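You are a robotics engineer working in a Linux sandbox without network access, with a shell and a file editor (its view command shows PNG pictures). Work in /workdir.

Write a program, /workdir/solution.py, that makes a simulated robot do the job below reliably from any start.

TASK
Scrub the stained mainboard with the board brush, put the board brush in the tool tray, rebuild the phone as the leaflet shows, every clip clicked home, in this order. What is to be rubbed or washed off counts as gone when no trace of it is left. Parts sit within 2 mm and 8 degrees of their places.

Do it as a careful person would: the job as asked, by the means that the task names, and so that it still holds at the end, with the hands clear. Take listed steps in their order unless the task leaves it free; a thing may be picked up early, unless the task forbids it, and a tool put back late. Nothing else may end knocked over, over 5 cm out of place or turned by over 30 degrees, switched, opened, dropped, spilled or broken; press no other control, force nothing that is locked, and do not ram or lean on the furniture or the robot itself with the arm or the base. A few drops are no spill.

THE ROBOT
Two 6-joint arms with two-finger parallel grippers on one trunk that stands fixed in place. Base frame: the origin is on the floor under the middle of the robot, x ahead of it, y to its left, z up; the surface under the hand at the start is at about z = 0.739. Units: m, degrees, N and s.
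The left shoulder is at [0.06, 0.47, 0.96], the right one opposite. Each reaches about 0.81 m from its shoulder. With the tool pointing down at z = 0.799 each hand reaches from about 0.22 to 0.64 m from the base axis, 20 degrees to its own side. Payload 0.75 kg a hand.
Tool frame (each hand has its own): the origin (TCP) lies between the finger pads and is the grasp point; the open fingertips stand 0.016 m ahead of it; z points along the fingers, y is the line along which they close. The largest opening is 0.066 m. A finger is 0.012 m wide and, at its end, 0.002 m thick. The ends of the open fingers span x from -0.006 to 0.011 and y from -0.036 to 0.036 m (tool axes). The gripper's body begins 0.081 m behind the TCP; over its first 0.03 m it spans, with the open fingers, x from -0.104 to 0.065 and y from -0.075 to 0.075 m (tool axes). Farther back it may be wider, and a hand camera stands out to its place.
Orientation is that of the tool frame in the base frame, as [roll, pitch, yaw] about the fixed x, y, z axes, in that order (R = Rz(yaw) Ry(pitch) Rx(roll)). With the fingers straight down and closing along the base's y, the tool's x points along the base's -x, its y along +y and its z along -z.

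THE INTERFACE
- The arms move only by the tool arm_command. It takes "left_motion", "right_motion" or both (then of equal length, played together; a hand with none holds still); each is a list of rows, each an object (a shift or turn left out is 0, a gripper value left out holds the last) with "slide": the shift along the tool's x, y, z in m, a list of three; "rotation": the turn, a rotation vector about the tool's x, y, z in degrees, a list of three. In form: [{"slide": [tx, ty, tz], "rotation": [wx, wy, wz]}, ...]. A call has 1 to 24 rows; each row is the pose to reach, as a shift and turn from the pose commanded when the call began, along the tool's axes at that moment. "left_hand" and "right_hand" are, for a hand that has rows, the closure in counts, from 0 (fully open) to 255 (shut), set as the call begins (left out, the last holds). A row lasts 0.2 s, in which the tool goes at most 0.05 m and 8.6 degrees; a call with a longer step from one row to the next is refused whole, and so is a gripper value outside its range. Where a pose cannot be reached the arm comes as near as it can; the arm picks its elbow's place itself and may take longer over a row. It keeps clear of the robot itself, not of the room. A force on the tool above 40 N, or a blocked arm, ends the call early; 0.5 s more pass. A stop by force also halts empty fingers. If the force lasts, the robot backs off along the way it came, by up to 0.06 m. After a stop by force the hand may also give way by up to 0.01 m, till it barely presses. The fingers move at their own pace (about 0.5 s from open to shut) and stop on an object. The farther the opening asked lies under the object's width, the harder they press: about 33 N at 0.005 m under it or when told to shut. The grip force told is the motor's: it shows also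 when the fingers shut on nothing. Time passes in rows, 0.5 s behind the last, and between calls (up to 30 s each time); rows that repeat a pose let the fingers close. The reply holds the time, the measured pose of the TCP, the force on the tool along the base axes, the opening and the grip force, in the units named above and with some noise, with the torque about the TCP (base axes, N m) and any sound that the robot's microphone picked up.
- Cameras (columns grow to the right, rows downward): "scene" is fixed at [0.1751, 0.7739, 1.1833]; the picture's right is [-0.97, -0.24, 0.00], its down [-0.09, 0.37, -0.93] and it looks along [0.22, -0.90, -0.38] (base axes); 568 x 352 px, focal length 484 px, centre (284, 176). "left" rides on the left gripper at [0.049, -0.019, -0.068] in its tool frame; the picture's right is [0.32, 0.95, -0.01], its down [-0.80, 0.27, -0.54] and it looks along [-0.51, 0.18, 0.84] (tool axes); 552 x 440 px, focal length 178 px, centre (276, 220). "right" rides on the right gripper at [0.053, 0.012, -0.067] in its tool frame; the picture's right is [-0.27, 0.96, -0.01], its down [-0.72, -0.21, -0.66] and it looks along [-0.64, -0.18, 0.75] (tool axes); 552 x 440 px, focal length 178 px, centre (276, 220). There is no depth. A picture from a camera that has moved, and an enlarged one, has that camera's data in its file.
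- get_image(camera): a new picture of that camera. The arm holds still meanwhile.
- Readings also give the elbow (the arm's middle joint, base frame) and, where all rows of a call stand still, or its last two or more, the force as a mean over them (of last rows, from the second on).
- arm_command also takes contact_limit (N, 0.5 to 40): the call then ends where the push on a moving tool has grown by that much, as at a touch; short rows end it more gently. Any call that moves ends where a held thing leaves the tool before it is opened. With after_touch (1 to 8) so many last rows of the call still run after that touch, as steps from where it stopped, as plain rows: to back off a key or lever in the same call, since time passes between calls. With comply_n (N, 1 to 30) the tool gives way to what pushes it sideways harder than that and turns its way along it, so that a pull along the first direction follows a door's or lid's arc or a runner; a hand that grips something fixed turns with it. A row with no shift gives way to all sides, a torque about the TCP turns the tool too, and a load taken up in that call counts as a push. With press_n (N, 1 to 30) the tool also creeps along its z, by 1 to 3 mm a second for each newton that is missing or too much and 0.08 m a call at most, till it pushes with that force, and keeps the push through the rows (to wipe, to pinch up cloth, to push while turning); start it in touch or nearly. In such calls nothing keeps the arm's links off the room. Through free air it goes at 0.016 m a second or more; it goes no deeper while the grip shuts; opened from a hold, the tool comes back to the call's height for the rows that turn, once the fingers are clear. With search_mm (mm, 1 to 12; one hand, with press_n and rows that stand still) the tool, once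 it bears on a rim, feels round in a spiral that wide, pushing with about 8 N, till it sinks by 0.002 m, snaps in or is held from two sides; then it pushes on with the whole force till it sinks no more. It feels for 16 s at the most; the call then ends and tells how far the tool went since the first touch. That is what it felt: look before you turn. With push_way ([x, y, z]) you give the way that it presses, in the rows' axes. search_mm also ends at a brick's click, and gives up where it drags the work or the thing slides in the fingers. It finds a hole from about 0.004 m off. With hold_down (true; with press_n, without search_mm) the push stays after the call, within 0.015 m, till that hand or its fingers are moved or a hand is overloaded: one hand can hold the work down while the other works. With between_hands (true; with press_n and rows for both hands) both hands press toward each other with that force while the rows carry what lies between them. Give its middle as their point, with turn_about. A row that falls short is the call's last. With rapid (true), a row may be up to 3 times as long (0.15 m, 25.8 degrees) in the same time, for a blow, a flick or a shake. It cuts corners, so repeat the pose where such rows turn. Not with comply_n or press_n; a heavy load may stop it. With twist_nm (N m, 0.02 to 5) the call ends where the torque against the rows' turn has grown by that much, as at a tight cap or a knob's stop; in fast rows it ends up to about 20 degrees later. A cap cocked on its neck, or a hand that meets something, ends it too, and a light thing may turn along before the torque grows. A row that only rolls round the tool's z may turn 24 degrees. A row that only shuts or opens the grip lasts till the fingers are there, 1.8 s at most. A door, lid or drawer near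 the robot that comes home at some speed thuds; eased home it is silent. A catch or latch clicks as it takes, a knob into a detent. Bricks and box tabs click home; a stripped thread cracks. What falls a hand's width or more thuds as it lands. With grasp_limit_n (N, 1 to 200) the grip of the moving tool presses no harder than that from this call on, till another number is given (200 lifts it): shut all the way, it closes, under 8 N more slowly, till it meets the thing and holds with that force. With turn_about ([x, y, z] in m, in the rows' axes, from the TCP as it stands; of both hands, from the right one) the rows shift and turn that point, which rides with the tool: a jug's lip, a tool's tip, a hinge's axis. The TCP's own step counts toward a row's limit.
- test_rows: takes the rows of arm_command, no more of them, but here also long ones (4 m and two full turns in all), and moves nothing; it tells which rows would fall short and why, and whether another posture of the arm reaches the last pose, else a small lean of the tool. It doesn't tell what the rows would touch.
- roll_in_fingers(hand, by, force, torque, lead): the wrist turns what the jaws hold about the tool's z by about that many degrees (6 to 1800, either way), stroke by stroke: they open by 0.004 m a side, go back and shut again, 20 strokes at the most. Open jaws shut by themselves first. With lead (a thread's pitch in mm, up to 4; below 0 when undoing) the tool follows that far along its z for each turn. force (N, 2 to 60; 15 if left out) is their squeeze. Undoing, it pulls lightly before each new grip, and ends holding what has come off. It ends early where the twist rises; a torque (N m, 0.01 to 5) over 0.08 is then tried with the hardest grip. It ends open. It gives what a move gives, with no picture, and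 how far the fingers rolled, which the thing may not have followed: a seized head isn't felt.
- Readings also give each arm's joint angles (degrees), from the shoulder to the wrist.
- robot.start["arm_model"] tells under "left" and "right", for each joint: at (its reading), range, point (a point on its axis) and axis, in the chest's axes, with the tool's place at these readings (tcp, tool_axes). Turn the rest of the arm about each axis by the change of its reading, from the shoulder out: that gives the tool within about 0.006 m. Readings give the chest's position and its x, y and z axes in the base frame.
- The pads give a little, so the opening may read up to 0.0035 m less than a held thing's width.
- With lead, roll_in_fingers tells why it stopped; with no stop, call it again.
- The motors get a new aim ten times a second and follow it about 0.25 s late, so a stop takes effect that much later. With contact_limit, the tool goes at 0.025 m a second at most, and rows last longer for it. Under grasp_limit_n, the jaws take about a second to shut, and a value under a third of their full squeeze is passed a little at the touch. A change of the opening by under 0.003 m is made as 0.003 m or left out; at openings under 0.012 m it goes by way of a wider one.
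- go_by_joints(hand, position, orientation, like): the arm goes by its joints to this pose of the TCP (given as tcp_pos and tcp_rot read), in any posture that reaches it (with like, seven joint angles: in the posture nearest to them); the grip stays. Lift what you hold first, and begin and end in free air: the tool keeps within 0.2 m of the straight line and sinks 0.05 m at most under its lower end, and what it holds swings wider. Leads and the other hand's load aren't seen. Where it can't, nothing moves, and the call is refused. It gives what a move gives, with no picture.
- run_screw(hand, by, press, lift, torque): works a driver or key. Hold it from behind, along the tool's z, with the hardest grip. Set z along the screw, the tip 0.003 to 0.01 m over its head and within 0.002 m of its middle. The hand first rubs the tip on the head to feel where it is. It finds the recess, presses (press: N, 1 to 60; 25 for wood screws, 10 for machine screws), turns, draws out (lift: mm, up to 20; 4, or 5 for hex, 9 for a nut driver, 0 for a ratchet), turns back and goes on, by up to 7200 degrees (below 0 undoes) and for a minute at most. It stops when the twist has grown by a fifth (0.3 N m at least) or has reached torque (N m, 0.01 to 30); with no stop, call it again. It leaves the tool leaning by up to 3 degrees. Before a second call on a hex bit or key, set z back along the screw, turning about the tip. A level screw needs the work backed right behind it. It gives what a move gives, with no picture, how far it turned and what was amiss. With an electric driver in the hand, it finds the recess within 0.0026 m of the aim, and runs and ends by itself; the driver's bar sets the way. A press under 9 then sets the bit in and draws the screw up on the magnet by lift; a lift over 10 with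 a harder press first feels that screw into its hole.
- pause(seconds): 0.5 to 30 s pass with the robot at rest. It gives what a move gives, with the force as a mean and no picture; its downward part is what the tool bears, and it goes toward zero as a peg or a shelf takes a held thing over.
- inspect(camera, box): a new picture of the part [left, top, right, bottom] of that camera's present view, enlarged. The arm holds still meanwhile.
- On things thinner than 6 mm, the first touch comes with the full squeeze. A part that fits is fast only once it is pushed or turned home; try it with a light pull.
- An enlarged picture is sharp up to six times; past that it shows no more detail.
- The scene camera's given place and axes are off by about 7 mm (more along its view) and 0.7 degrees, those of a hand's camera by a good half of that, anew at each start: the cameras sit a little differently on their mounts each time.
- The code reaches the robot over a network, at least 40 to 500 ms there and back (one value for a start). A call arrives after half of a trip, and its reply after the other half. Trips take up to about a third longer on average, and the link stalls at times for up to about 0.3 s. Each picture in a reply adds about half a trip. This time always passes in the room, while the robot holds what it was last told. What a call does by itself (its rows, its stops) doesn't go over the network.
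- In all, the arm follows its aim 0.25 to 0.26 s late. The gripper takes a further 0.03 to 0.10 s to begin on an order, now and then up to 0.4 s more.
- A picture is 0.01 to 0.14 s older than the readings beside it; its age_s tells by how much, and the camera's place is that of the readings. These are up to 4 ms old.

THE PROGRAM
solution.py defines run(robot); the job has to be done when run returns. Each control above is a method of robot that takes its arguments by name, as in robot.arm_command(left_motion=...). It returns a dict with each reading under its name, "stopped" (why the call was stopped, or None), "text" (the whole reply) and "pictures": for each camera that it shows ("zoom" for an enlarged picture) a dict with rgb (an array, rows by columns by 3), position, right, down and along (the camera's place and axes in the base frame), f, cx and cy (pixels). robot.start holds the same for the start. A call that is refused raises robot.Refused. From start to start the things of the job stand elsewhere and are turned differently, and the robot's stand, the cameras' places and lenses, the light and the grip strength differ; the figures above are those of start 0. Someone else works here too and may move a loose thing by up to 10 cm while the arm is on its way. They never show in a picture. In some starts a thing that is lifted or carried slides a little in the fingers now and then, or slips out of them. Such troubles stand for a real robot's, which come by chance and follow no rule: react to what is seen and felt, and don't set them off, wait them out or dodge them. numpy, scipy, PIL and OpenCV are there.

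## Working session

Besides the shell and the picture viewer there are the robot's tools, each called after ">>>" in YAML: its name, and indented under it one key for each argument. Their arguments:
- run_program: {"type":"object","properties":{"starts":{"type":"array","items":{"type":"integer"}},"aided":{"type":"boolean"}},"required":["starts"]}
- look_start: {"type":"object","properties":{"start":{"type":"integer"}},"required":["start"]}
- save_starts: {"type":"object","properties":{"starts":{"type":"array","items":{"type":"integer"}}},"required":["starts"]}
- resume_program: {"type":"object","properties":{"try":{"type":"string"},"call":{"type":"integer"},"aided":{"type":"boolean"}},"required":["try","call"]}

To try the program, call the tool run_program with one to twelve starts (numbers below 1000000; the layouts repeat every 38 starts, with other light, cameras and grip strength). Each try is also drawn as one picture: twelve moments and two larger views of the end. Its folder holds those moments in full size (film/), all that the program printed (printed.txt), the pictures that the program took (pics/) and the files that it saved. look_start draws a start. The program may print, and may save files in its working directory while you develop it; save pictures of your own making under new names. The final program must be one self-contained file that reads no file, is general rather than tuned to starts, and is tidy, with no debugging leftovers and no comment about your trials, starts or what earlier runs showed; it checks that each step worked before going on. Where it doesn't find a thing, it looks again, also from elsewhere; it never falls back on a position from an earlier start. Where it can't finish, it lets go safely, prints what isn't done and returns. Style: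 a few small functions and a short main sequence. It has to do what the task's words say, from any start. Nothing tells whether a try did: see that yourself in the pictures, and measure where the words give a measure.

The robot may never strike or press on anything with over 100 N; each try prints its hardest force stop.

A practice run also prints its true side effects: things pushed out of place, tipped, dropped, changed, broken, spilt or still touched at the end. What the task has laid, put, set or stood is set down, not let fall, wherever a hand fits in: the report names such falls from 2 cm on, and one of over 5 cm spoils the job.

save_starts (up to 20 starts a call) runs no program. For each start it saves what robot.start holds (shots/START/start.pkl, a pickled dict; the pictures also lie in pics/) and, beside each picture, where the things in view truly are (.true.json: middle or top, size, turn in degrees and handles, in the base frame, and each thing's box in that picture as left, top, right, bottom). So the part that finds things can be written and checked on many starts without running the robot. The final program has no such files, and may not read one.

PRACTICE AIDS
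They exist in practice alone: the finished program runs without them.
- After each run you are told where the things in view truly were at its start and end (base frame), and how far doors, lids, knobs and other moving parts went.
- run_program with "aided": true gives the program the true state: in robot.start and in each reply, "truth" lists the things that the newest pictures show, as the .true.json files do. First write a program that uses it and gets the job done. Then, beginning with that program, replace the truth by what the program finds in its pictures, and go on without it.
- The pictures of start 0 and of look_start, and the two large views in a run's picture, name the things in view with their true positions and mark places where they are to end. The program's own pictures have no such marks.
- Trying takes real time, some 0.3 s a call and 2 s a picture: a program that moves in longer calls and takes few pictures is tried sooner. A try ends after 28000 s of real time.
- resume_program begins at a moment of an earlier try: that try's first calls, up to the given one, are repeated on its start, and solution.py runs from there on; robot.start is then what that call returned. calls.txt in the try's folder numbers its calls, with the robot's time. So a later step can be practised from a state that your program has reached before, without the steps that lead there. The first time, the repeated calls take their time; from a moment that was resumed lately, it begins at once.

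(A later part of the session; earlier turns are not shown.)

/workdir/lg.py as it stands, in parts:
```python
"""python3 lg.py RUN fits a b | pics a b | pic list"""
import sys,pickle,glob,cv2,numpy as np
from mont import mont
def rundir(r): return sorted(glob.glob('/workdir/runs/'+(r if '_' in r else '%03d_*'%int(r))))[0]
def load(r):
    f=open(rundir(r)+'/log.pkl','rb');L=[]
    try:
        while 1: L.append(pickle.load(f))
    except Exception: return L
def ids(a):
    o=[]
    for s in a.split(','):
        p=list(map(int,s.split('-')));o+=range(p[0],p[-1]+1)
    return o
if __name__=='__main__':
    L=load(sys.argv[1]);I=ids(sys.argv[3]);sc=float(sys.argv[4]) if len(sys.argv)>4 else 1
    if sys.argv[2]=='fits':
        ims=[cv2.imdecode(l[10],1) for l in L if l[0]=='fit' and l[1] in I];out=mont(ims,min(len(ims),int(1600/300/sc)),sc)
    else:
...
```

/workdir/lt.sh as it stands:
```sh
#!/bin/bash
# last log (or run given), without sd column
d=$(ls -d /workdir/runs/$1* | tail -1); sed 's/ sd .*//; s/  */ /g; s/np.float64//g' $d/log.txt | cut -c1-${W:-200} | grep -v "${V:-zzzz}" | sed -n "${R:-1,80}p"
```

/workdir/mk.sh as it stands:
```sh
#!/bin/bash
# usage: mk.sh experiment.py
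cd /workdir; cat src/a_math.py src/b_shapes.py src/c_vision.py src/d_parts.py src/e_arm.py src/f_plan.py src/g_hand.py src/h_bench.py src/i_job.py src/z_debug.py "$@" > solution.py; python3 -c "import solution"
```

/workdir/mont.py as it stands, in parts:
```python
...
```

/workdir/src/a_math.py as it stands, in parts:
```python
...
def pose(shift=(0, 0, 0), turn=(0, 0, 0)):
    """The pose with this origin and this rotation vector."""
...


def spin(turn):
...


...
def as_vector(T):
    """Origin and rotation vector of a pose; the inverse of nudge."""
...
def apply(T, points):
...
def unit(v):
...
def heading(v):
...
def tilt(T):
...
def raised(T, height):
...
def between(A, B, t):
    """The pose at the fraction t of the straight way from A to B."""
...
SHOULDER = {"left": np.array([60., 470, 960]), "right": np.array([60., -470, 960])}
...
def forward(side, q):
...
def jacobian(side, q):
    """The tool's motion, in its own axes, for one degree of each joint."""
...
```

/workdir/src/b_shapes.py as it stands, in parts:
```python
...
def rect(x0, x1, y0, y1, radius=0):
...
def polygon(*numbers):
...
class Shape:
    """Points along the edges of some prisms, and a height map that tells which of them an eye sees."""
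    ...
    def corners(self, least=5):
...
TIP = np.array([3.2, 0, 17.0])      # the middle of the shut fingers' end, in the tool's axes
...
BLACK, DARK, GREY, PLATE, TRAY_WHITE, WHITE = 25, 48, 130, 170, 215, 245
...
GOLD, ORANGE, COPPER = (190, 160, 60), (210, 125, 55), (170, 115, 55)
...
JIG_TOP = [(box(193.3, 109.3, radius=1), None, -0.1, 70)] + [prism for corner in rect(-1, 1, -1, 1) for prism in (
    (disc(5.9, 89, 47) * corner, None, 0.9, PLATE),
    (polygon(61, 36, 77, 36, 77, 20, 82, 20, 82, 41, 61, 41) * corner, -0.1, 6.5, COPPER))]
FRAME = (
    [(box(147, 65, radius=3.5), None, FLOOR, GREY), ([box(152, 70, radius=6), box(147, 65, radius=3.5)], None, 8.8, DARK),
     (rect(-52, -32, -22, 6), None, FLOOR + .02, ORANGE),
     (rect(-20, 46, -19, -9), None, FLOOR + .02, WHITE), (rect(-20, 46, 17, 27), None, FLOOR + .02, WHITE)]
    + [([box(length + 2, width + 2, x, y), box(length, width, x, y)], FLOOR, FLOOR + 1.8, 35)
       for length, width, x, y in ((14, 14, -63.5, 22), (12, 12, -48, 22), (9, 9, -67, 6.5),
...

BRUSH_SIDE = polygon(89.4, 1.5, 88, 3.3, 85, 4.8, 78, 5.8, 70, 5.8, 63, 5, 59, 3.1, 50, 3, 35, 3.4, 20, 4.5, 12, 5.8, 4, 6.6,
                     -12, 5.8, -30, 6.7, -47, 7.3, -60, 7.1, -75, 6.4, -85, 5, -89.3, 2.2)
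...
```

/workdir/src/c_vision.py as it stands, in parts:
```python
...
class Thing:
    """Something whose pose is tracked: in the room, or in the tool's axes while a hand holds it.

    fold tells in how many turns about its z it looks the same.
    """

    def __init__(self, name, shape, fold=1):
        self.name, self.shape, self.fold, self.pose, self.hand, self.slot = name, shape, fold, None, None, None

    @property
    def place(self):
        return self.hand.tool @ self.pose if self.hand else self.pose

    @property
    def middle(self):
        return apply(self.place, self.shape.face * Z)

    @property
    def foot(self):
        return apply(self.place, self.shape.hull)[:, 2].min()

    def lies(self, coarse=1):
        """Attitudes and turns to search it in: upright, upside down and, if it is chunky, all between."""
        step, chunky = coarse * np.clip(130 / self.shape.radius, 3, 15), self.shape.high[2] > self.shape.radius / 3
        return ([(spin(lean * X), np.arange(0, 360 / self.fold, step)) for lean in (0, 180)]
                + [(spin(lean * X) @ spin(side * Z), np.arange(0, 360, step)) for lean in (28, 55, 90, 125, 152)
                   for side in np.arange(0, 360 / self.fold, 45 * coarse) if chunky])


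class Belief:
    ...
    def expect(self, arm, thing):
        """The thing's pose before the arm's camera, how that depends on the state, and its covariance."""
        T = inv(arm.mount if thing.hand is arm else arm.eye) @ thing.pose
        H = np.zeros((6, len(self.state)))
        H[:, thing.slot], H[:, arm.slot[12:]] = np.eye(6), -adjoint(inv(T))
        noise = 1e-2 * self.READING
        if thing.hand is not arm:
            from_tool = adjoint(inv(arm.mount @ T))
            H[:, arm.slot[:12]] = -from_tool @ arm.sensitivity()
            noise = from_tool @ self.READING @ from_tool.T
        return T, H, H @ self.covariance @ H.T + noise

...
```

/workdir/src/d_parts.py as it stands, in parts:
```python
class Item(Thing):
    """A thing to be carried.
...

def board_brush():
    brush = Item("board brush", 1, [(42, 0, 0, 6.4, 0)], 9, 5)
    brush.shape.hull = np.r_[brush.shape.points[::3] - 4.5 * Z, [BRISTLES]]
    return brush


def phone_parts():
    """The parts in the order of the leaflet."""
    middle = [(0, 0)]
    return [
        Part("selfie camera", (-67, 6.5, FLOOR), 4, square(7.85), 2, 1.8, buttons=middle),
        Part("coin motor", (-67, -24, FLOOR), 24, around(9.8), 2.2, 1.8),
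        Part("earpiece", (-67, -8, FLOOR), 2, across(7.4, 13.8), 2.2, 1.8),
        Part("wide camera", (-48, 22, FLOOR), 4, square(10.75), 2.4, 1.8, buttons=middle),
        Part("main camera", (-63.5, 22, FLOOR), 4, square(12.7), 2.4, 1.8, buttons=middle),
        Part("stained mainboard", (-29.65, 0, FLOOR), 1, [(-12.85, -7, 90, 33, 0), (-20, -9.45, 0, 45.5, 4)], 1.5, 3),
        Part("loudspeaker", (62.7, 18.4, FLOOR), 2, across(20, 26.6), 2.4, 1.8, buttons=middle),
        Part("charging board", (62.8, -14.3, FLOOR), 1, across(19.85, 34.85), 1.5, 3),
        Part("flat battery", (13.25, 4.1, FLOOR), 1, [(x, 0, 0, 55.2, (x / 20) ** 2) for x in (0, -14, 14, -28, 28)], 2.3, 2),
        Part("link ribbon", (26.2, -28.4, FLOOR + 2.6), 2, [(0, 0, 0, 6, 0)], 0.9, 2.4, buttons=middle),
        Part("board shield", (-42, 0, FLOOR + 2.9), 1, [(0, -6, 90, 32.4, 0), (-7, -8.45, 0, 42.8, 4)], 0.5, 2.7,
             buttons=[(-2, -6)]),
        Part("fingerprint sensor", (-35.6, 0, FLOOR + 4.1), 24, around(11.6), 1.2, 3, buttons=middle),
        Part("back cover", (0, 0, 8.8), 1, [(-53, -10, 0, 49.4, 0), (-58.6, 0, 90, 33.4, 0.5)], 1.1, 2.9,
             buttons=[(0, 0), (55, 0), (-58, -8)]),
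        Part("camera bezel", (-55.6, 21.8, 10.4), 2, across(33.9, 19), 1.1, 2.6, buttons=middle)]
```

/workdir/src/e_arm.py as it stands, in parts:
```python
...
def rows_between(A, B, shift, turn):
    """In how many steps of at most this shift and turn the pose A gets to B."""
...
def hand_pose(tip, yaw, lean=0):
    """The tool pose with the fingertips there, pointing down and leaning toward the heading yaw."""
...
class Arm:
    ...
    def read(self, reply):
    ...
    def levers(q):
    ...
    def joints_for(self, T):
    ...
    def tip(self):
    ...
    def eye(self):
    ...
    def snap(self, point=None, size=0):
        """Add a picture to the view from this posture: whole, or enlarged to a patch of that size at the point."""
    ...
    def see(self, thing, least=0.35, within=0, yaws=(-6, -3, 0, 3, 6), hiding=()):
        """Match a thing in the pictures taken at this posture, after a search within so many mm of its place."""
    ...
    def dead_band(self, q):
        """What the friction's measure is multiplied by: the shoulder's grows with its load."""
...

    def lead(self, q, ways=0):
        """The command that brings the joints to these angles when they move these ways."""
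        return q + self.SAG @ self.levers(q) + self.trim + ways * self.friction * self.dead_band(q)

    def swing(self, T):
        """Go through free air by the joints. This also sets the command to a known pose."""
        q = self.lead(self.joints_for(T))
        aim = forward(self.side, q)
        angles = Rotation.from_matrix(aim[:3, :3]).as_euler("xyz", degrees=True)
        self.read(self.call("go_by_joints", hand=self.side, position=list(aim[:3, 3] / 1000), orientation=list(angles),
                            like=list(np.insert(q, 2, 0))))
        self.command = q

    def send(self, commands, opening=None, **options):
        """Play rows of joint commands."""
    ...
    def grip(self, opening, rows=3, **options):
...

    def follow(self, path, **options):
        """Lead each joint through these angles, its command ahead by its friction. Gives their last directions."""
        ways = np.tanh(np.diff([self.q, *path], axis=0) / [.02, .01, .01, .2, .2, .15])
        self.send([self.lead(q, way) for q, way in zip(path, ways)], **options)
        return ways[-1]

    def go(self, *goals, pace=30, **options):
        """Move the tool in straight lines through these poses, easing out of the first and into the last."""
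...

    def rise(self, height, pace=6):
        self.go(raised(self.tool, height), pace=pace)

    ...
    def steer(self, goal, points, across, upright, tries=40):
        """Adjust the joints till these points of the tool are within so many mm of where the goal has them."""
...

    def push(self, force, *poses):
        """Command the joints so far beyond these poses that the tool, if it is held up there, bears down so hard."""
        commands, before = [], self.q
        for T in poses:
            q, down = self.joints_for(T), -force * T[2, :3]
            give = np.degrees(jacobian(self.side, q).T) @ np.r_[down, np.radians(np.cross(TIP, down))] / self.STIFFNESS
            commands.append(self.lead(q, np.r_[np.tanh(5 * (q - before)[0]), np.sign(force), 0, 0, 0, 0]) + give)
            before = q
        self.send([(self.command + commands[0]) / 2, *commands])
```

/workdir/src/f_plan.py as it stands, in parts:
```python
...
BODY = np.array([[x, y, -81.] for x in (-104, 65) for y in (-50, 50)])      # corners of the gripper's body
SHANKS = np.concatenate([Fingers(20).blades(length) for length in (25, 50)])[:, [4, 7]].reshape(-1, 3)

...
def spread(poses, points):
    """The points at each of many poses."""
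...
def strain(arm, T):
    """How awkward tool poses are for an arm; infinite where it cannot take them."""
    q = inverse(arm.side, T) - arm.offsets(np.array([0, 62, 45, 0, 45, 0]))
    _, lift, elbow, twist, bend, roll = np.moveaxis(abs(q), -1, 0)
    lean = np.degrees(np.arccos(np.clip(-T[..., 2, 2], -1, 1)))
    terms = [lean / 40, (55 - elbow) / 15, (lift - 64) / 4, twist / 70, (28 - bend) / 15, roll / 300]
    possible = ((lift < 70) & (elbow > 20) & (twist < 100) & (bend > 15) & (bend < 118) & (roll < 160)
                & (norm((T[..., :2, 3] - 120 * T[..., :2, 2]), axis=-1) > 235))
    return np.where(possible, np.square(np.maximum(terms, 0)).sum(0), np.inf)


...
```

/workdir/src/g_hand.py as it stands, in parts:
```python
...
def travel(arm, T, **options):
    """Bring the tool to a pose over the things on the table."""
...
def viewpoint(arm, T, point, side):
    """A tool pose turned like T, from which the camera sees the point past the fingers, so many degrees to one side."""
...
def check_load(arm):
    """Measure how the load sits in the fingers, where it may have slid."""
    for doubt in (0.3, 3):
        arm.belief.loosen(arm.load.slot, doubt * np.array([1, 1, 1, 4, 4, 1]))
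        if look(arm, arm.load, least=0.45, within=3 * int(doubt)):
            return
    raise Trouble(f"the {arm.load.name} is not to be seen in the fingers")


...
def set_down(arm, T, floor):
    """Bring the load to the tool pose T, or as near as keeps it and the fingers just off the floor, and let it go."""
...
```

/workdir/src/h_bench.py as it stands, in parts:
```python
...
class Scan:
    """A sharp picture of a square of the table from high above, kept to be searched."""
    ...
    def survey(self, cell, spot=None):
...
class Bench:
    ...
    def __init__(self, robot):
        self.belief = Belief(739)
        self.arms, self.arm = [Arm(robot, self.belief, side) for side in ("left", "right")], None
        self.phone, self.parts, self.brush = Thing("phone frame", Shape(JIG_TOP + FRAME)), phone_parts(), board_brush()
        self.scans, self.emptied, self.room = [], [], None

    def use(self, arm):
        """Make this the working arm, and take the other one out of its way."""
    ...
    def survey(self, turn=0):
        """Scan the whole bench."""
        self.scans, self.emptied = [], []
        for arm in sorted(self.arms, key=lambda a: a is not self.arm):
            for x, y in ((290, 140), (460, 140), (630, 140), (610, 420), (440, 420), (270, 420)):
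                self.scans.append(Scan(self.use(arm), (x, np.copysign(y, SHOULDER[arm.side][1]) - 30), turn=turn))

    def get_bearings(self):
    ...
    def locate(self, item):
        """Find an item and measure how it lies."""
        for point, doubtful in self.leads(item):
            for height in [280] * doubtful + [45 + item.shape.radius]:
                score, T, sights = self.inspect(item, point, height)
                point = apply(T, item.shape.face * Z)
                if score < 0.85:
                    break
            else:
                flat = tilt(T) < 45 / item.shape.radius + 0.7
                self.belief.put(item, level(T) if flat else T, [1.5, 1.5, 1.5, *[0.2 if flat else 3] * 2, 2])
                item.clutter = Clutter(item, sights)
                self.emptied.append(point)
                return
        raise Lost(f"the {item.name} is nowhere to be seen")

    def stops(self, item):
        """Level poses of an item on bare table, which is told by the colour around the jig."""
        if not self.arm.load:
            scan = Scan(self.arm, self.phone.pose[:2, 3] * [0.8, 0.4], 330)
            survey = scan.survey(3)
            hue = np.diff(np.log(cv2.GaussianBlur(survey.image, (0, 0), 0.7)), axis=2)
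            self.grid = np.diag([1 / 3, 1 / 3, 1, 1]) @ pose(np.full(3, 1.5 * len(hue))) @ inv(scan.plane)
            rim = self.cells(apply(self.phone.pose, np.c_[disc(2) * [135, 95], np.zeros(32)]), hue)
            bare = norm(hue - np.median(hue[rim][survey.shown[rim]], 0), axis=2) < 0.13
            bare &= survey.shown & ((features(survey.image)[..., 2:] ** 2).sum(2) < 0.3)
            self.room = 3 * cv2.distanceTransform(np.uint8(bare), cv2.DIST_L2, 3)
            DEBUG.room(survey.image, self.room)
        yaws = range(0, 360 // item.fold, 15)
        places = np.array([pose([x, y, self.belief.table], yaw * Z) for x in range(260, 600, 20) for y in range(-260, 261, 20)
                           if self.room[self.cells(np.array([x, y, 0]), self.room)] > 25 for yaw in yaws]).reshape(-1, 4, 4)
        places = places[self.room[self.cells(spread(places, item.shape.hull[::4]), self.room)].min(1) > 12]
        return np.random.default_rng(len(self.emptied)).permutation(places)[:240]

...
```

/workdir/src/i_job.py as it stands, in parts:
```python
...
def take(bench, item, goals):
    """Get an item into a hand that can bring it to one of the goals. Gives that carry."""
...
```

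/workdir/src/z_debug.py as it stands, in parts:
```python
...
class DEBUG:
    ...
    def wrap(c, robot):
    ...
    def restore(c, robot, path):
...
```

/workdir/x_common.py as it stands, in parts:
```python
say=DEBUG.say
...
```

View /workdir/v/a.png

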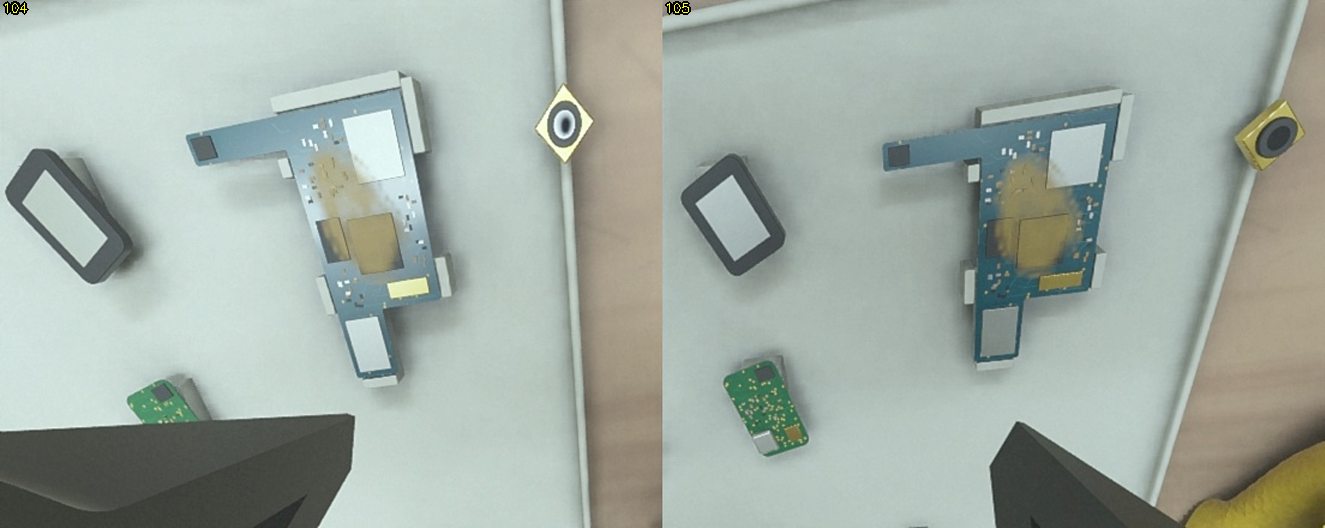

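```bash
cd /workdir && cat > ed.py <<'E'
def sub(f,a,b,n=1):
    f='/workdir/src/'+f if '/' not in f else f
    s=open(f).read()
    assert s.count(a)>=1,('missing',f,a[:60])
    assert n==0 or s.count(a)==n,('count',s.count(a),f,a[:60])
    open(f,'w').write(s.replace(a,b))
def cut(f,a,b,new):
    """replace from the start of a up to (not including) b; b=None -> to the end"""
    f='/workdir/src/'+f if '/' not in f else f
    s=open(f).read();assert s.count(a)==1,('count',s.count(a),a[:60]);i=s.index(a);j=len(s) if b is None else s.index(b,i+1)
    open(f,'w').write(s[:i]+new+s[j:])
E
python3 - <<'E'
from ed import *
cut('b_shapes.py','BRUSH_SIDE = ',None,'''PRISMS["board brush"] = [(np.r_[side, side[::-1] * [1, -1]], None, top, ORANGE) for side, top in (
    (polygon(89.4, 1.5, 88, 3.3, 85, 4.8, 78, 5.8, 70, 5.8, 63, 5, 59, 3.1, 50, 3, 35, 3.4), 11.7),
    (polygon(35, 3.4, 20, 4.5, 12, 5.8, 4, 6.6, -12, 5.8, -30, 6.7), 8.8),
    (polygon(-30, 6.7, -47, 7.3, -60, 7.1, -75, 6.4, -85, 5, -89.3, 2.2), 5.8))] + [
    (rect(-70.5, -11, -4.2, 4.2, 1), None, 11.2, WHITE)]
BRISTLES = np.array([80., 0, 0])
''')
cut('d_parts.py','def board_brush','def phone_parts','')
sub('h_bench.py','''        self.phone, self.parts, self.brush = Thing("phone frame", Shape(JIG_TOP + FRAME)), phone_parts(), board_brush()
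''','''        self.phone, self.parts = Thing("phone frame", Shape(JIG_TOP + FRAME)), phone_parts()
        self.brush = Item("board brush", 1, [(48, 0, 0, 11, 0)], 11, 6)
''')
sub('c_vision.py','''upright, upside down and, if it is chunky, all between."""''','''upright; if it is small, upside down; if it is chunky, all between."""''')
sub('c_vision.py','''for lean in (0, 180)]
''','''for lean in (0, 180)[:1 + (self.shape.radius < 18)]]
''')
sub('h_bench.py','flat = tilt(T) < 45 / item.shape.radius + 0.7','flat = np.ptp(apply(T, item.shape.corners())[:, 2]) < 1 + item.shape.radius / 20')
sub('h_bench.py','''            for x, y in ((290, 140), (460, 140), (630, 140), (610, 420), (440, 420), (270, 420)):
                self.scans.append(Scan(self.use(arm), (x, np.copysign(y, SHOULDER[arm.side][1]) - 30), turn=turn))
''','''            inner, outer = self.phone.pose[1, 3] + ([130, 380] if arm.side == "left" else [-110, -290])
            for aim in ((290, inner), (460, inner), (630, inner), (610, outer), (440, outer), (270, outer)):
                self.scans.append(Scan(self.use(arm), aim, turn=turn))
''')
sub('h_bench.py','''            scan = Scan(self.arm, self.phone.pose[:2, 3] * [0.8, 0.4], 330)
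''','''            aim = self.phone.pose[:3, 3] * [0.75, 0.4, 0]
            scan = Scan(self.arm, aim, 330, heading(aim - SHOULDER[self.arm.side]))
''')
sub('h_bench.py','''            hue = np.diff(np.log(cv2.GaussianBlur(survey.image, (0, 0), 0.7)), axis=2)
''','''            hue = np.log(cv2.GaussianBlur(survey.image, (0, 0), 0.7)) @ [[1, 0, 0], [-1, 1, 0.25], [0, -1, 0]]
''')
sub('h_bench.py','''for x in range(260, 600, 20) for y in range(-260, 261, 20)
''','''for x in np.arange(260, self.phone.pose[0, 3] + 30, 20)
                           for y in range(-260, 261, 20)
''')
sub('f_plan.py','''& (norm((T[..., :2, 3] - 120 * T[..., :2, 2]), axis=-1) > 235))''','''& (spread(T, BODY)[..., 0].min(-1) > TRUNK))''')
sub('f_plan.py','''SHANKS =''','''TRUNK = 190     # how far ahead of the robot's middle the gripper's body has to stay
SHANKS =''')
E
cat > x9.py <<'E'

def probe(robot,b):
    for A in b.arms:
      b.use(A)
      for op in (66,0) if A.side=='right' else (66,):
        A.grip(op)
        for y,turn in ((-450,0),(-450,90),(-450,150),(-250,45),(-100,0)) if A.side=='right' else ((0,0),(0,70),(-50,0),(200,0)):
            o=[]
            for z in (750,790,850,930):
                lo,hi=140,300
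                for _ in range(4):
                    x=(lo+hi)/2;m=as_vector(inv(forward(A.side,A.command))@hand_pose([x,y,z],heading(np.array([x,y,0])-SHOULDER[A.side])+turn))
                    t=robot.test_rows(**{A.side+'_motion':[{'slide':list(m[:3]/1000),'rotation':list(m[3:])}]})['text']
                    if 'short' in t and 'by 0' in t: lo=x;last=t
                    else: hi=x
                T=hand_pose([hi,y,z],heading(np.array([hi,y,0])-SHOULDER[A.side])+turn)
                o.append('%d(%d)'%(hi,spread(T,BODY)[:,0].min()))
            say('keepout',A.side,op,y,turn,*o)
def photo(arm,board,T):
    travel(arm,viewpoint(arm,T,board.middle,22));arm.snap(apply(board.pose,[-12,-8,2]),75);say('photo',DEBUG.npic,arm.see(board,within=5,hiding=[arm.load]),as_vector(board.pose))
def main(robot):
    d=[f for f in ('/workdir/runs/031_start35/ck264.pkl','/workdir/runs/031_start36/ck264.pkl')]
    bs=[DEBUG.restore(robot,f) for f in d];k=np.argmin([norm(x.arms[0].q-np.delete(robot.start['left_joint angles'],2)) for x in bs]);b=DEBUG.restore(robot,d[k])
    b.brush=brush=Item("board brush", 1, [(48, 0, 0, 11, 0)], 11, 6);board=b.parts[5]
    centre=apply(board.pose,[-12,-8,3.1]);yaw=heading(centre-SHOULDER['left'])
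    goals=[pose(centre,(yaw+t)*Z)@spin(5*Y)@pose(-BRISTLES) for t in (-20,0,20)]
    c=take(b,brush,goals);arm=c.arm;G=inv(board.pose)@goals[c.goal]
    arm.grip(0,3,grasp_limit_n=200)
    photo(arm,board,c.end)
    for lane,force,n in ((0,3,2),(0,3,4),(-9,6,4),(9,6,4),(0,6,6),(-14,4,6)):
        check_load(arm);T=board.pose@G@inv(brush.pose);T=pose(lane*unit((board.pose@G)[:3,0]*[1,1,0]))@T
        travel(arm,raised(T,8));B=apply(brush.pose,BRISTLES);arm.steer(raised(T,5),[B],1.5,2,6);arm.rise(-7,pace=3);arm.push(force,arm.tool)
        T0=pose((apply(T,B)-apply(arm.tool,B))*[1,1,0])@arm.tool;way=np.cross(Z,unit((centre-SHOULDER[arm.side])*[1,1,0]))
        o=[]
        def rec(): o.append('%s F%s'%(np.round(apply(inv(board.pose)@arm.tool,B),1),np.round(arm.force)))
        rec()
        for k in range(n):
            s=(-1)**k;arm.push(force,*[pose(s*a*way)@T0 for a in (0,6,13)]);rec()
        say('lane',lane,force,*o)
        arm.push(0,arm.tool);arm.rise(12,pace=4);old=brush.pose;check_load(arm);say('slid',as_vector(inv(old)@brush.pose))
        photo(arm,board,c.end)
    set_down(arm,c.start,b.belief.table)
    if b.phone.pose[1,3]<0: probe(robot,b)
def run(robot):
    import traceback
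    try: main(DEBUG.wrap(robot))
    except Exception: say(traceback.format_exc())
E
./mk.sh x_common.py x9.py
```

```text
(no output)
```

>>> resume_program:
  try: "031_start35"
  call: 264
  aided: true

```text
start 35: the program ran to its end; ended at 465 s after 138 calls; force stops 0; side effects: board brush is still touched; picture: runs/032_start35/film.png
truly, at the start (base frame, m): board brush middle [0.285, -0.037, 0.74], turned -112.0 degrees; stained mainboard middle [0.471, 0.143, 0.746], turned -100.0 degrees; tool tray top [0.224, -0.307, 0.736], turned -99.0 degrees; earpiece middle [0.561, -0.005, 0.747], turned -100.0 degrees; charging board middle [0.497, 0.065, 0.747], turned 86.0 degrees; flat battery middle [0.386, -0.388, 0.747], turned -96.0 degrees; wide camera middle [0.465, 0.001, 0.739], turned 36.0 degrees; loudspeaker middle [0.434, 0.07, 0.747], turned -116.0 degrees; link ribbon middle [0.305, -0.376, 0.746], turned 84.0 degrees; board shield middle [0.321, -0.494, 0.746], turned 62.0 degrees; fingerprint sensor middle [0.429, 0.016, 0.746], turned 88.0 degrees; back cover middle [0.457, -0.449, 0.749], turned 76.0 degrees; camera bezel middle [0.387, -0.5, 0.746], turned 77.0 degrees; small parts tray middle [0.507, 0.086, 0.739], turned -100.0 degrees; phone frame middle [0.414, -0.167, 0.756], turned -88.0 degrees; phone jig middle [0.414, -0.167, 0.745], turned -88.0 degrees
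truly, at the end (base frame, m): board brush middle [0.398, 0.22, 0.759], turned -34.0 degrees; stained mainboard middle [0.471, 0.142, 0.746], turned -100.0 degrees; tool tray top [0.224, -0.307, 0.736], turned -99.0 degrees; earpiece middle [0.562, -0.005, 0.747], turned -100.0 degrees; charging board middle [0.497, 0.065, 0.747], turned 86.0 degrees; flat battery middle [0.386, -0.388, 0.747], turned -96.0 degrees; main camera middle [0.511, -0.146, 0.735], turned 139.0 degrees; wide camera middle [0.465, 0.001, 0.739], turned 36.0 degrees; loudspeaker middle [0.435, 0.07, 0.747], turned -116.0 degrees; link ribbon middle [0.305, -0.376, 0.746], turned 84.0 degrees; board shield middle [0.321, -0.494, 0.746], turned 62.0 degrees; fingerprint sensor middle [0.429, 0.016, 0.746], turned 87.0 degrees; back cover middle [0.457, -0.449, 0.749], turned 76.0 degrees; camera bezel middle [0.387, -0.5, 0.746], turned 77.0 degrees; small parts tray middle [0.507, 0.086, 0.739], turned -100.0 degrees; screen cloth middle [0.617, 0.302, 0.753], its own corners [[0.72, 0.291, 0.738], [0.685, 0.317, 0.733], [0.546, 0.385, 0.733], [0.612, 0.198, 0.739]], 24% lying open
```

```bash
cd /workdir && V='zzz' R=1,70 W=260 ./lt.sh 032
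```

```text
[270 275s] INSPECT 20 board brush h280 score 1.36 like 0.69 [285.5 -31.1 2.5] off 4 tilt 2 yaw -112 true [285. -37.] 0 -112.0
[276 286s] INSPECT 21 board brush h134 score 1.41 like 0.73 [286.1 -31.4 2.1] off 1 tilt 1 yaw -111 true [285. -37.] 0 -112.0
[276 286s] plan board brush left direct [-111. 15.] [-37. 10.] 11 cost 0.3
[280 292s] fit 22 pic 111 l board brush q 0.50 s 0.9 [ 0.84 0.68 0.7 -0.16 -0.08 0.74]
[284 297s] fit 23 pic 113 l board brush q 0.39 s 5.8 [-0.55 -0.36 0.55 0.29 1.16 -0.94]
[287 301s] fit 24 pic 114 l board brush q 0.50 s 4.0 [-1.19 0.06 0.25 0.09 -0.14 0.09]
[288 303s] steer 1 from [ 1.33 0.1 1.55 -0.19 -0.5 -0.21] to [-0.6 -0.12 1.63 -0.31 0.03 -0.21] q [ 66. 55. 60. 11. 55. -50.]
[290 306s] steer 1 from [ 1.18 -0.62 2.05 -0.37 -0.3 -0.39] to [-0.11 0.46 -0.06 -0.09 -0.18 -0.35] q [ 66. 56. 60. 11. 55. -50.]
[293 306s] fit 25 pic 115 l board brush q 0.51 s 1.3 [-0.11 0.15 -0.17 0.05 -0.08 -0.03]
[293 306s] before [-1.48 -1.13 -2.54 -0.41 0.03 -0.12] [ 3.5 -6.3 -5.1]
[294 312s] opening 9.9 11
[295 312s] fit 26 pic 116 l board brush held q 0.49 s 1.2 [ 0.78 0.42 -0.19 0.58 -0.18 0.52]
[298 314s] fit 27 pic 117 l board brush held q 0.52 s 1.3 [ 0.08 0.25 -0.3 1.38 -0.19 0.03]
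[302 321s] fit 28 pic 118 l stained mainboard q 0.69 s 1.0 [ 0.49 -0.69 -1.17 0.08 -0.12 -0.08]
[302 321s] photo 118 0.6881650531316579 [471.45 147.92 748.39 -0.03 -0.09 -99.39]
[303 321s] fit 29 pic 119 l board brush held q 0.33 s 1.0 [-0.01 0.3 -0.12 0.81 -0.03 -0.12]
[304 321s] fit 30 pic 120 l board brush held q 0.51 s 1.9 [ 0.22 3.54 -1.45 16.86 -0.45 0.32]
[306 328s] steer 1 from [ 1.65 -0.82 -1.68 -0.27 -0.16 -0.02] to [ 0.79 -0.64 0.41 -0.21 0.03 -0. ] q [ 30. 36. 95. 26. 45. -23.]
[310 334s] lane 0 3 [-13.1 -9.2 2.7] F[ 0. -1. 5.] [-16.7 -8.5 1.5] F[-10. 0. 7.] [-11.6 -8.3 0. ] F[7. 2. 7.]
[314 338s] fit 31 pic 121 l board brush held q 0.44 s 6.7 [-0.28 -1.46 -0.09 -0.74 2.27 1.4 ]
[315 338s] fit 32 pic 122 l board brush held q 0.68 s 4.5 [ 3.96 -4.25 -11.37 -5.81 -14.58 3.44]
[315 338s] slid [ 3.96 -4.25 -11.37 -5.81 -14.58 3.44]
[318 343s] fit 33 pic 123 l stained mainboard q 0.63 s 6.4 [-0.54 0.45 -0.02 0.04 -0.14 0.54]
[318 343s] photo 123 0.6257367101438295 [471.46 147.97 748.47 -0.04 -0.12 -99.19]
[319 343s] fit 34 pic 124 l board brush held q 0.54 s 2.1 [0.44 0.24 0.08 1.11 1.97 0.01]
[320 348s] steer 0 from [ 0.89 -0.71 -1.82 -0.14 -0.17 0.02] to [ 0.89 -0.71 -1.82 -0.14 -0.17 0.02] q [ 32. 43. 80. 13. 63. -11.]
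[326 357s] lane 0 3 [-14.3 -10.2 0.1] F[-2. 2. 5.] [-15.2 -9.7 -1.4] F[-12. 3. 8.] [-9.4 -9.4 -2.4] F[2. 1. 5.] [-18. -7.4 -2.4] F[-11. 4. 6.] [-9.3 -9.3 -2.9] F[ 4. -0. 4.]
[330 360s] fit 35 pic 125 l board brush held q 0.46 s 7.0 [-0.21 -1.58 -0.45 -0.84 0.68 1.43]
[330 360s] slid [-0.22 -1.58 -0.45 -0.84 0.68 1.43]
[333 365s] fit 36 pic 126 l stained mainboard q 0.65 s 3.5 [ 0.93 -0.1 -0.08 0.11 -0.03 -0.18]
[333 365s] photo 126 0.6507405983033823 [471.41 147.99 748.38 -0.04 -0.15 -99.24]
[334 365s] fit 37 pic 127 l board brush held q 0.49 s 2.0 [ 0.04 0.01 -0.79 0.95 -0.01 0.38]
[336 371s] steer 1 from [ 1.55 0.17 -2.1 -0.3 -0.12 0.1 ] to [ 1.99 -0.05 2.07 -0.37 -0.21 -0. ] q [ 32. 41. 83. 14. 61. -14.]
[342 380s] lane -9 6 [-19.1 -20.2 -4.8] F[ 0. -1. 8.] [-19.4 -20.2 -6.8] F[-14. 3. 11.] [-18.7 -19.4 -7.4] F[-1. 6. 14.] [-19.3 -18.6 -7.2] F[-13. 1. 8.] [-19.5 -18. -7.5] F[ 5. 2. 12.]
[346 383s] fit 38 pic 128 l board brush held q 0.58 s 4.8 [-0.4 -0.11 -1.17 2.71 -1.97 0.94]
[346 383s] slid [-0.4 -0.11 -1.17 2.71 -1.97 0.94]
[349 387s] fit 39 pic 129 l stained mainboard q 0.24 s 1.7 [-0.03 -0.13 0.4 -0.09 0.02 -0.06]
[349 387s] photo 129 0 [471.41 147.99 748.38 -0.04 -0.15 -99.24]
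[350 387s] fit 40 pic 130 l board brush held q 0.48 s 2.6 [ 0.44 0.37 -0.32 -0.55 -0.77 -0.56]
[352 393s] steer 1 from [ 2.24 -1.39 -0.77 -0.17 -0.33 -0.16] to [ 0.79 -1.37 -0.74 -0.15 -0.02 -0.33] q [ 32. 47. 73. 15. 69. -13.]
[358 403s] lane 9 6 [-13.6 -1.1 -3.7] F[-3. 2. 6.] [-13.6 -2.2 -6.1] F[-14. 4. 12.] [-14.1 -1.6 -6.4] F[ 7. 1. 14.] [-13.5 -1.7 -6.4] F[-13. 4. 12.] [-14.1 -1.1 -6.4] F[ 7. 1. 13.]
[362 406s] fit 41 pic 131 l board brush held q 0.54 s 5.8 [-0.26 -0.5 -1.12 2.22 -2. 1.37]
[362 406s] slid [-0.26 -0.5 -1.12 2.22 -2. 1.37]
[365 410s] fit 42 pic 132 l stained mainboard q 0.28 s 4.5 [ 0.34 1.2 1.33 0.04 0.01 -0.29]
[365 410s] photo 132 0 [471.41 147.99 748.39 -0.04 -0.15 -99.24]
[366 410s] fit 43 pic 133 l board brush held q 0.45 s 4.1 [ 0.02 0.55 0.11 -2.21 -1.92 -0.89]
[367 410s] fit 44 pic 134 l board brush held q 0.60 s 1.4 [ 2.03 -0.35 -2.02 -8.61 -7.91 -1.45]
[369 417s] steer 1 from [-0.13 -0.82 -2.92 0.07 0.11 -0.13] to [ 0.72 -0.49 -0.63 0.13 -0.2 -0.13] q [34. 53. 63. 8. 81. -5.]
[377 430s] lane 0 6 [-13.5 -8.5 0.4] F[-1. -0. 6.] [-13.5 -9.4 -1.7] F[-15. 6. 12.] [-14. -8.9 -1.6] F[ 9. -2. 12.] [-13.6 -9.1 -1.5] F[-13. 3. 10.] [-13.9 -8.9 -1.9] F[ 7. 0. 12.] [-13.5 -8.8 -1.7] F[-8. -1. 11.] [-13.9 -8.5 -1.9] F[ 2. 3. 14.]
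[381 433s] fit 45 pic 135 l board brush held q 0.33 s 5.4 [-0.27 -1.46 -0.45 -1.6 -0.09 0.92]
[382 433s] fit 46 pic 136 l board brush held q 0.75 s 4.7 [ 4.27 -1.09 -12.17 6.69 -18.14 4.16]
[382 433s] slid [ 4.27 -1.09 -12.17 6.69 -18.14 4.16]
[385 439s] fit 47 pic 137 l stained mainboard q 0.39 s 7.2 [ 0.33 2.59 1. 0.12 0.19 -0.71]
[385 439s] photo 137 0 [471.41 147.99 748.38 -0.04 -0.15 -99.24]
[386 439s] fit 48 pic 138 l board brush held q 0.31 s 6.1 [-0.71 1.07 0.07 -1.74 -2.59 -1.28]
[387 439s] fit 49 pic 139 l board brush held q 0.57 s 5.5 [ 0.35 2.97 15.04 -6.35 19.17 -4.2 ]
[389 446s] steer 1 from [ 1.36 -1.14 -1.46 -0.24 -0.49 0.05] to [-0.02 -0.38 -1.95 -0.07 -0.2 -0.04] q [34. 49. 70. 8. 77. -6.]
[397 459s] lane -14 4 [-18.5 -21.3 1.5] F[-2. 0. 6.] [-18.1 -22.1 -0.3] F[-14. 3. 9.] [-12.4 -23.4 -3.6] F[ 7. -2. 4.] [-33. -14.8 -4.8] F[-6. 4. 3.] [-27.7 -17. -5. ] F[5. 4. 6.] [-31.2 -16.2 -5.4] F[-11. 5. 4.] [-28.4 -17.4 -5.7] F[6. 3. 4.]
[401 462s] fit 50 pic 140 l board brush held q 0.29 s 4.8 [-0.13 0.92 -0.02 -3.46 0.51 -0.82]
[402 462s] fit 51 pic 141 l board brush held q 0.56 s 8.3 [ -1.3 -4.84 -22.57 -28.32 -15.25 -6.73]
[402 462s] Traceback (most recent call last):
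 File "solution.py", line 1833, in run
 try: main(DEBUG.wrap(robot))
 ~~~~^^^^^^^^^^^^^^^^^^^
 File "solution.py", line 1827, in main
 arm.push(0,arm.tool);arm.rise(12,pace=4);old=brush.pose;check_load(arm);say('slid',as_vector(inv(old)@brush.pose))
 ~~~~~~~~~~^^^^^
 File "solution.py", line 1270, in check_load
 raise Trouble(f"the {arm.load.name} is not to be seen in the fingers")
<run_path>.Trouble: the board brush is not to be seen in the fingers
```

```bash
cd /workdir && python3 lg.py 032 pics 118,123,126,129,132,137,117,122,128,134,136,141 0.7
```

```text
(no output)
```

View /workdir/v/a.png

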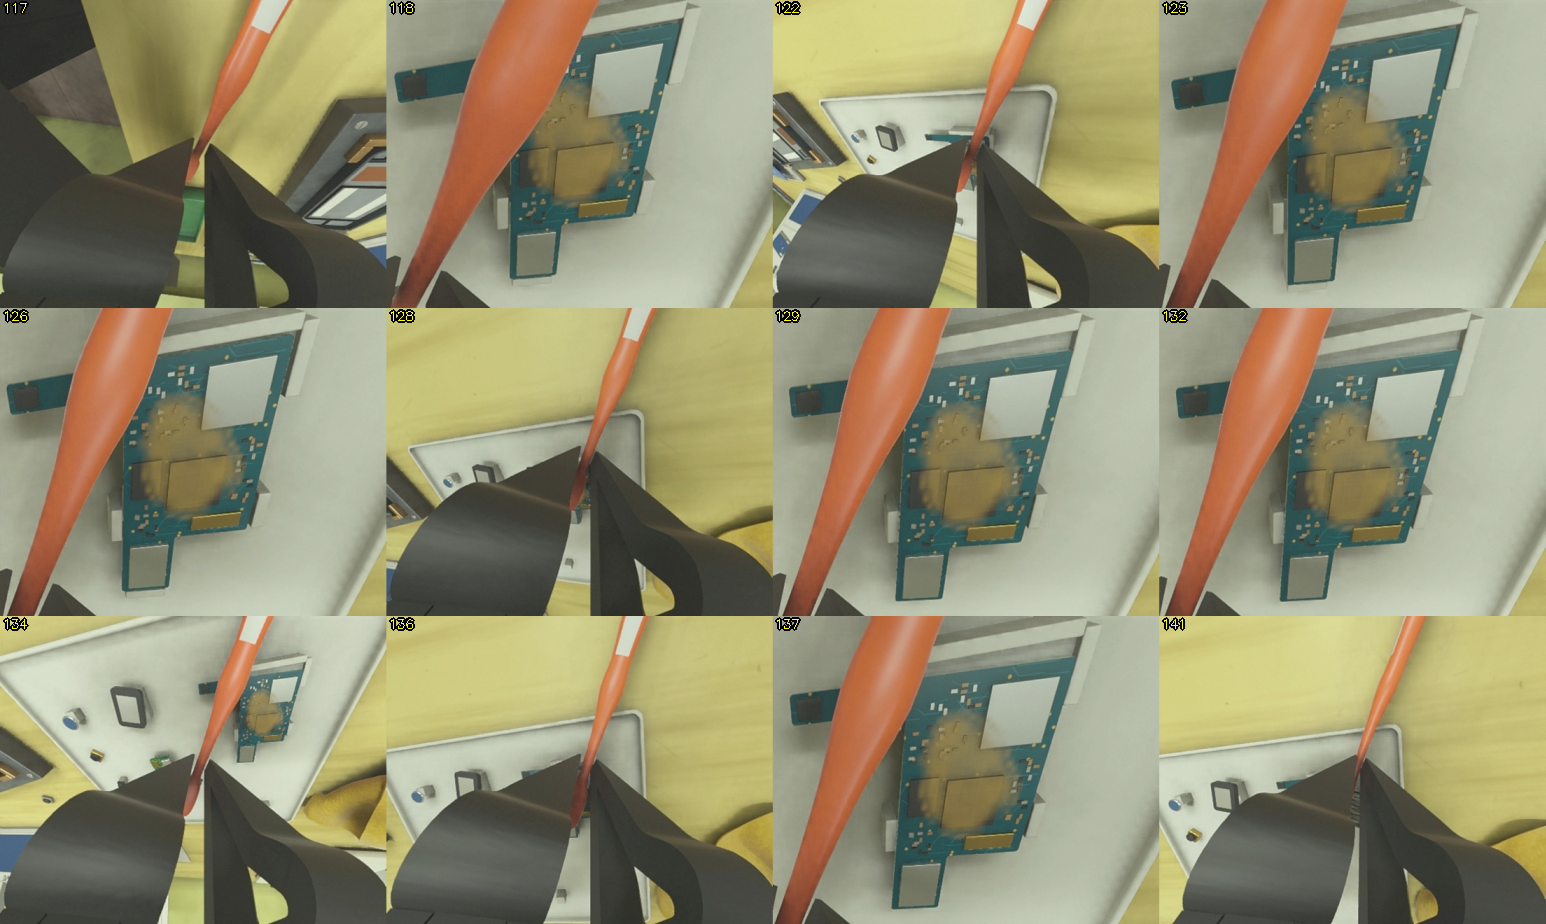

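```bash
cd /workdir
python3 - <<'E'
from ed import *
sub('b_shapes.py','BRISTLES = np.array([80., 0, 0])','BRISTLES = 75 * X       # the middle of their ends')
cut('e_arm.py','    def lead(self','    def swing','''    def lead(self, q, ways=0, force=0):
        """The command that brings the joints, moving these ways, to these angles with the tool bearing down so hard."""
        down = -force * forward(self.side, q)[2, :3]
        give = np.degrees(jacobian(self.side, q).T) @ np.r_[down, np.radians(np.cross(TIP, down))] / self.STIFFNESS
        return q + self.SAG @ self.levers(q) + self.trim + ways * self.friction * self.dead_band(q) + give

''')
cut('e_arm.py','    def follow(self','    def rise','''    def go(self, *goals, pace=30, force=0, **options):
        """Move the tool in straight lines through these poses, easing out of the first and into the last."""
        poses = [self.tool]
        for start, goal in zip([self.tool, *goals], goals):
            n = rows_between(start, goal, pace, 6.5)
            poses += [between(start, goal, step / n) for step in range(1, n + 1)]
        poses[1:1] = [between(*poses[:2], 0.3)]
        poses[-1:-1] = [between(*poses[-2:], 0.65)]
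        path = [self.joints_for(T) for T in poses[1:]]
        ways = np.tanh(np.diff([self.q, *path], axis=0) / [.02, .01, .01, .2, .2, .15])
        self.send([self.lead(q, way, force) for q, way in zip(path, ways)], **options)

''')
cut('e_arm.py','    def push(self',None,'''    def push(self, force, T):
        """Bear down with this force on what holds the tool up at the pose T."""
        command = self.lead(self.joints_for(T), np.sign(force) * np.eye(6)[1], force)
        self.send([(self.command + command) / 2, command])
''')
sub('c_vision.py','''    fold tells in how many turns about its z it looks the same.
    """
''','''    fold tells in how many turns about its z it looks the same, roughness how far off its shape can make it seem.
    """
    roughness = np.zeros(6)
''')
sub('c_vision.py','return T, H, H @ self.covariance @ H.T + noise','return T, H, H @ self.covariance @ H.T + noise + np.diag(thing.roughness) ** 2')
sub('h_bench.py','''[(48, 0, 0, 11, 0)], 11, 6)
''','''[(75, 0, 0, 11.6, 0)], 11, 5)
        self.brush.roughness = np.array([1.5, 0.7, 1.5, 8, 1, 0.7])
''')
sub('g_hand.py','least=0.45, within','least=0.3 if arm.load.roughness.any() else 0.45, within')
s=open('x9.py').read()
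i=s.index('    b.brush=brush=');j=s.index('    set_down(arm,c.start')
s=s[:i]+'''    b.brush=brush=Item("board brush", 1, [(75, 0, 0, 11.6, 0)], 11, 5);board=b.parts[5];brush.roughness = np.array([1.5, 0.7, 1.5, 8, 1, 0.7])
    centre=apply(board.pose,[-12,-8,3.1]);yaw=heading(centre-SHOULDER['left'])
    goals=[pose(centre,yaw*Z)@spin(3*Y)@pose(-BRISTLES)]
    c=take(b,brush,goals);arm=c.arm
    arm.grip(0,3,grasp_limit_n=200)
    photo(arm,board,c.end)
    for lane,force,n in ((0,3,1),(0,3,2),(-8,3,2),(8,5,2),(0,5,2)):
        centre=apply(board.pose,[-12,-8,3.1]);F=pose(centre,yaw*Z);T=F@pose(lane*Y)@spin(3*Y)@pose(-BRISTLES)@inv(brush.pose)
        travel(arm,raised(T,8));B=apply(brush.pose,BRISTLES);arm.steer(raised(T,5),[B],1.5,2,6);arm.rise(-7,pace=3);arm.push(force,arm.tool)
        T0=raised(T,arm.tip[2]-apply(T,TIP)[2]);o=[];ends=[pose(s*F[:3,0])@T0 for s in (-10,10)]
        def rec(): o.append('%s F%s'%(np.round(apply(inv(F)@arm.tool,TIP),1),np.round(arm.force@F[:3,:3])))
        rec()
        for k in range(n):
            arm.go(*(ends*4)[:7],pace=7.5,force=force);rec();ends=ends[::-1]
        say('lane',lane,force,'tip-B',np.round((apply(T,TIP)-apply(T,B))@F[:3,:3],1),*o)
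        arm.rise(12,pace=4);old=brush.pose;check_load(arm);say('slid',as_vector(inv(old)@brush.pose),arm.opening)
        photo(arm,board,c.end)
'''+s[j:]
s=s.replace('board.middle,22','board.middle,27')
open('x9.py','w').write(s)
E
./mk.sh x_common.py x9.py
```

```text
(no output)
```

>>> resume_program:
  try: "031_start35"
  call: 264
  aided: true

```text
start 35: the program ran to its end; ended at 517 s after 328 calls; force stops 0; side effects: none; picture: runs/033_start35/film.png
truly, at the start (base frame, m): board brush middle [0.285, -0.037, 0.74], turned -112.0 degrees; stained mainboard middle [0.471, 0.143, 0.746], turned -100.0 degrees; tool tray top [0.224, -0.307, 0.736], turned -99.0 degrees; earpiece middle [0.561, -0.005, 0.747], turned -100.0 degrees; charging board middle [0.497, 0.065, 0.747], turned 86.0 degrees; flat battery middle [0.386, -0.388, 0.747], turned -96.0 degrees; wide camera middle [0.465, 0.001, 0.739], turned 36.0 degrees; loudspeaker middle [0.434, 0.07, 0.747], turned -116.0 degrees; link ribbon middle [0.305, -0.376, 0.746], turned 84.0 degrees; board shield middle [0.321, -0.494, 0.746], turned 62.0 degrees; fingerprint sensor middle [0.429, 0.016, 0.746], turned 88.0 degrees; back cover middle [0.457, -0.449, 0.749], turned 76.0 degrees; camera bezel middle [0.387, -0.5, 0.746], turned 77.0 degrees; small parts tray middle [0.507, 0.086, 0.739], turned -100.0 degrees; phone frame middle [0.414, -0.167, 0.756], turned -88.0 degrees; phone jig middle [0.414, -0.167, 0.745], turned -88.0 degrees
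truly, at the end (base frame, m): board brush middle [0.289, -0.034, 0.74], turned -113.0 degrees; stained mainboard middle [0.472, 0.142, 0.746], turned -100.0 degrees; tool tray top [0.224, -0.307, 0.736], turned -99.0 degrees; earpiece middle [0.562, -0.005, 0.747], turned -100.0 degrees; coin motor middle [0.571, 0.047, 0.747], turned 96.0 degrees; charging board middle [0.497, 0.065, 0.747], turned 86.0 degrees; flat battery middle [0.386, -0.388, 0.747], turned -96.0 degrees; main camera middle [0.511, -0.146, 0.735], turned 139.0 degrees; wide camera middle [0.465, 0.001, 0.739], turned 36.0 degrees; selfie camera middle [0.502, 0.007, 0.747], turned 65.0 degrees; loudspeaker middle [0.435, 0.07, 0.747], turned -116.0 degrees; link ribbon middle [0.305, -0.376, 0.746], turned 84.0 degrees; board shield middle [0.321, -0.494, 0.746], turned 62.0 degrees; fingerprint sensor middle [0.429, 0.015, 0.746], turned 88.0 degrees; back cover middle [0.457, -0.449, 0.749], turned 76.0 degrees; camera bezel middle [0.387, -0.5, 0.746], turned 77.0 degrees
```

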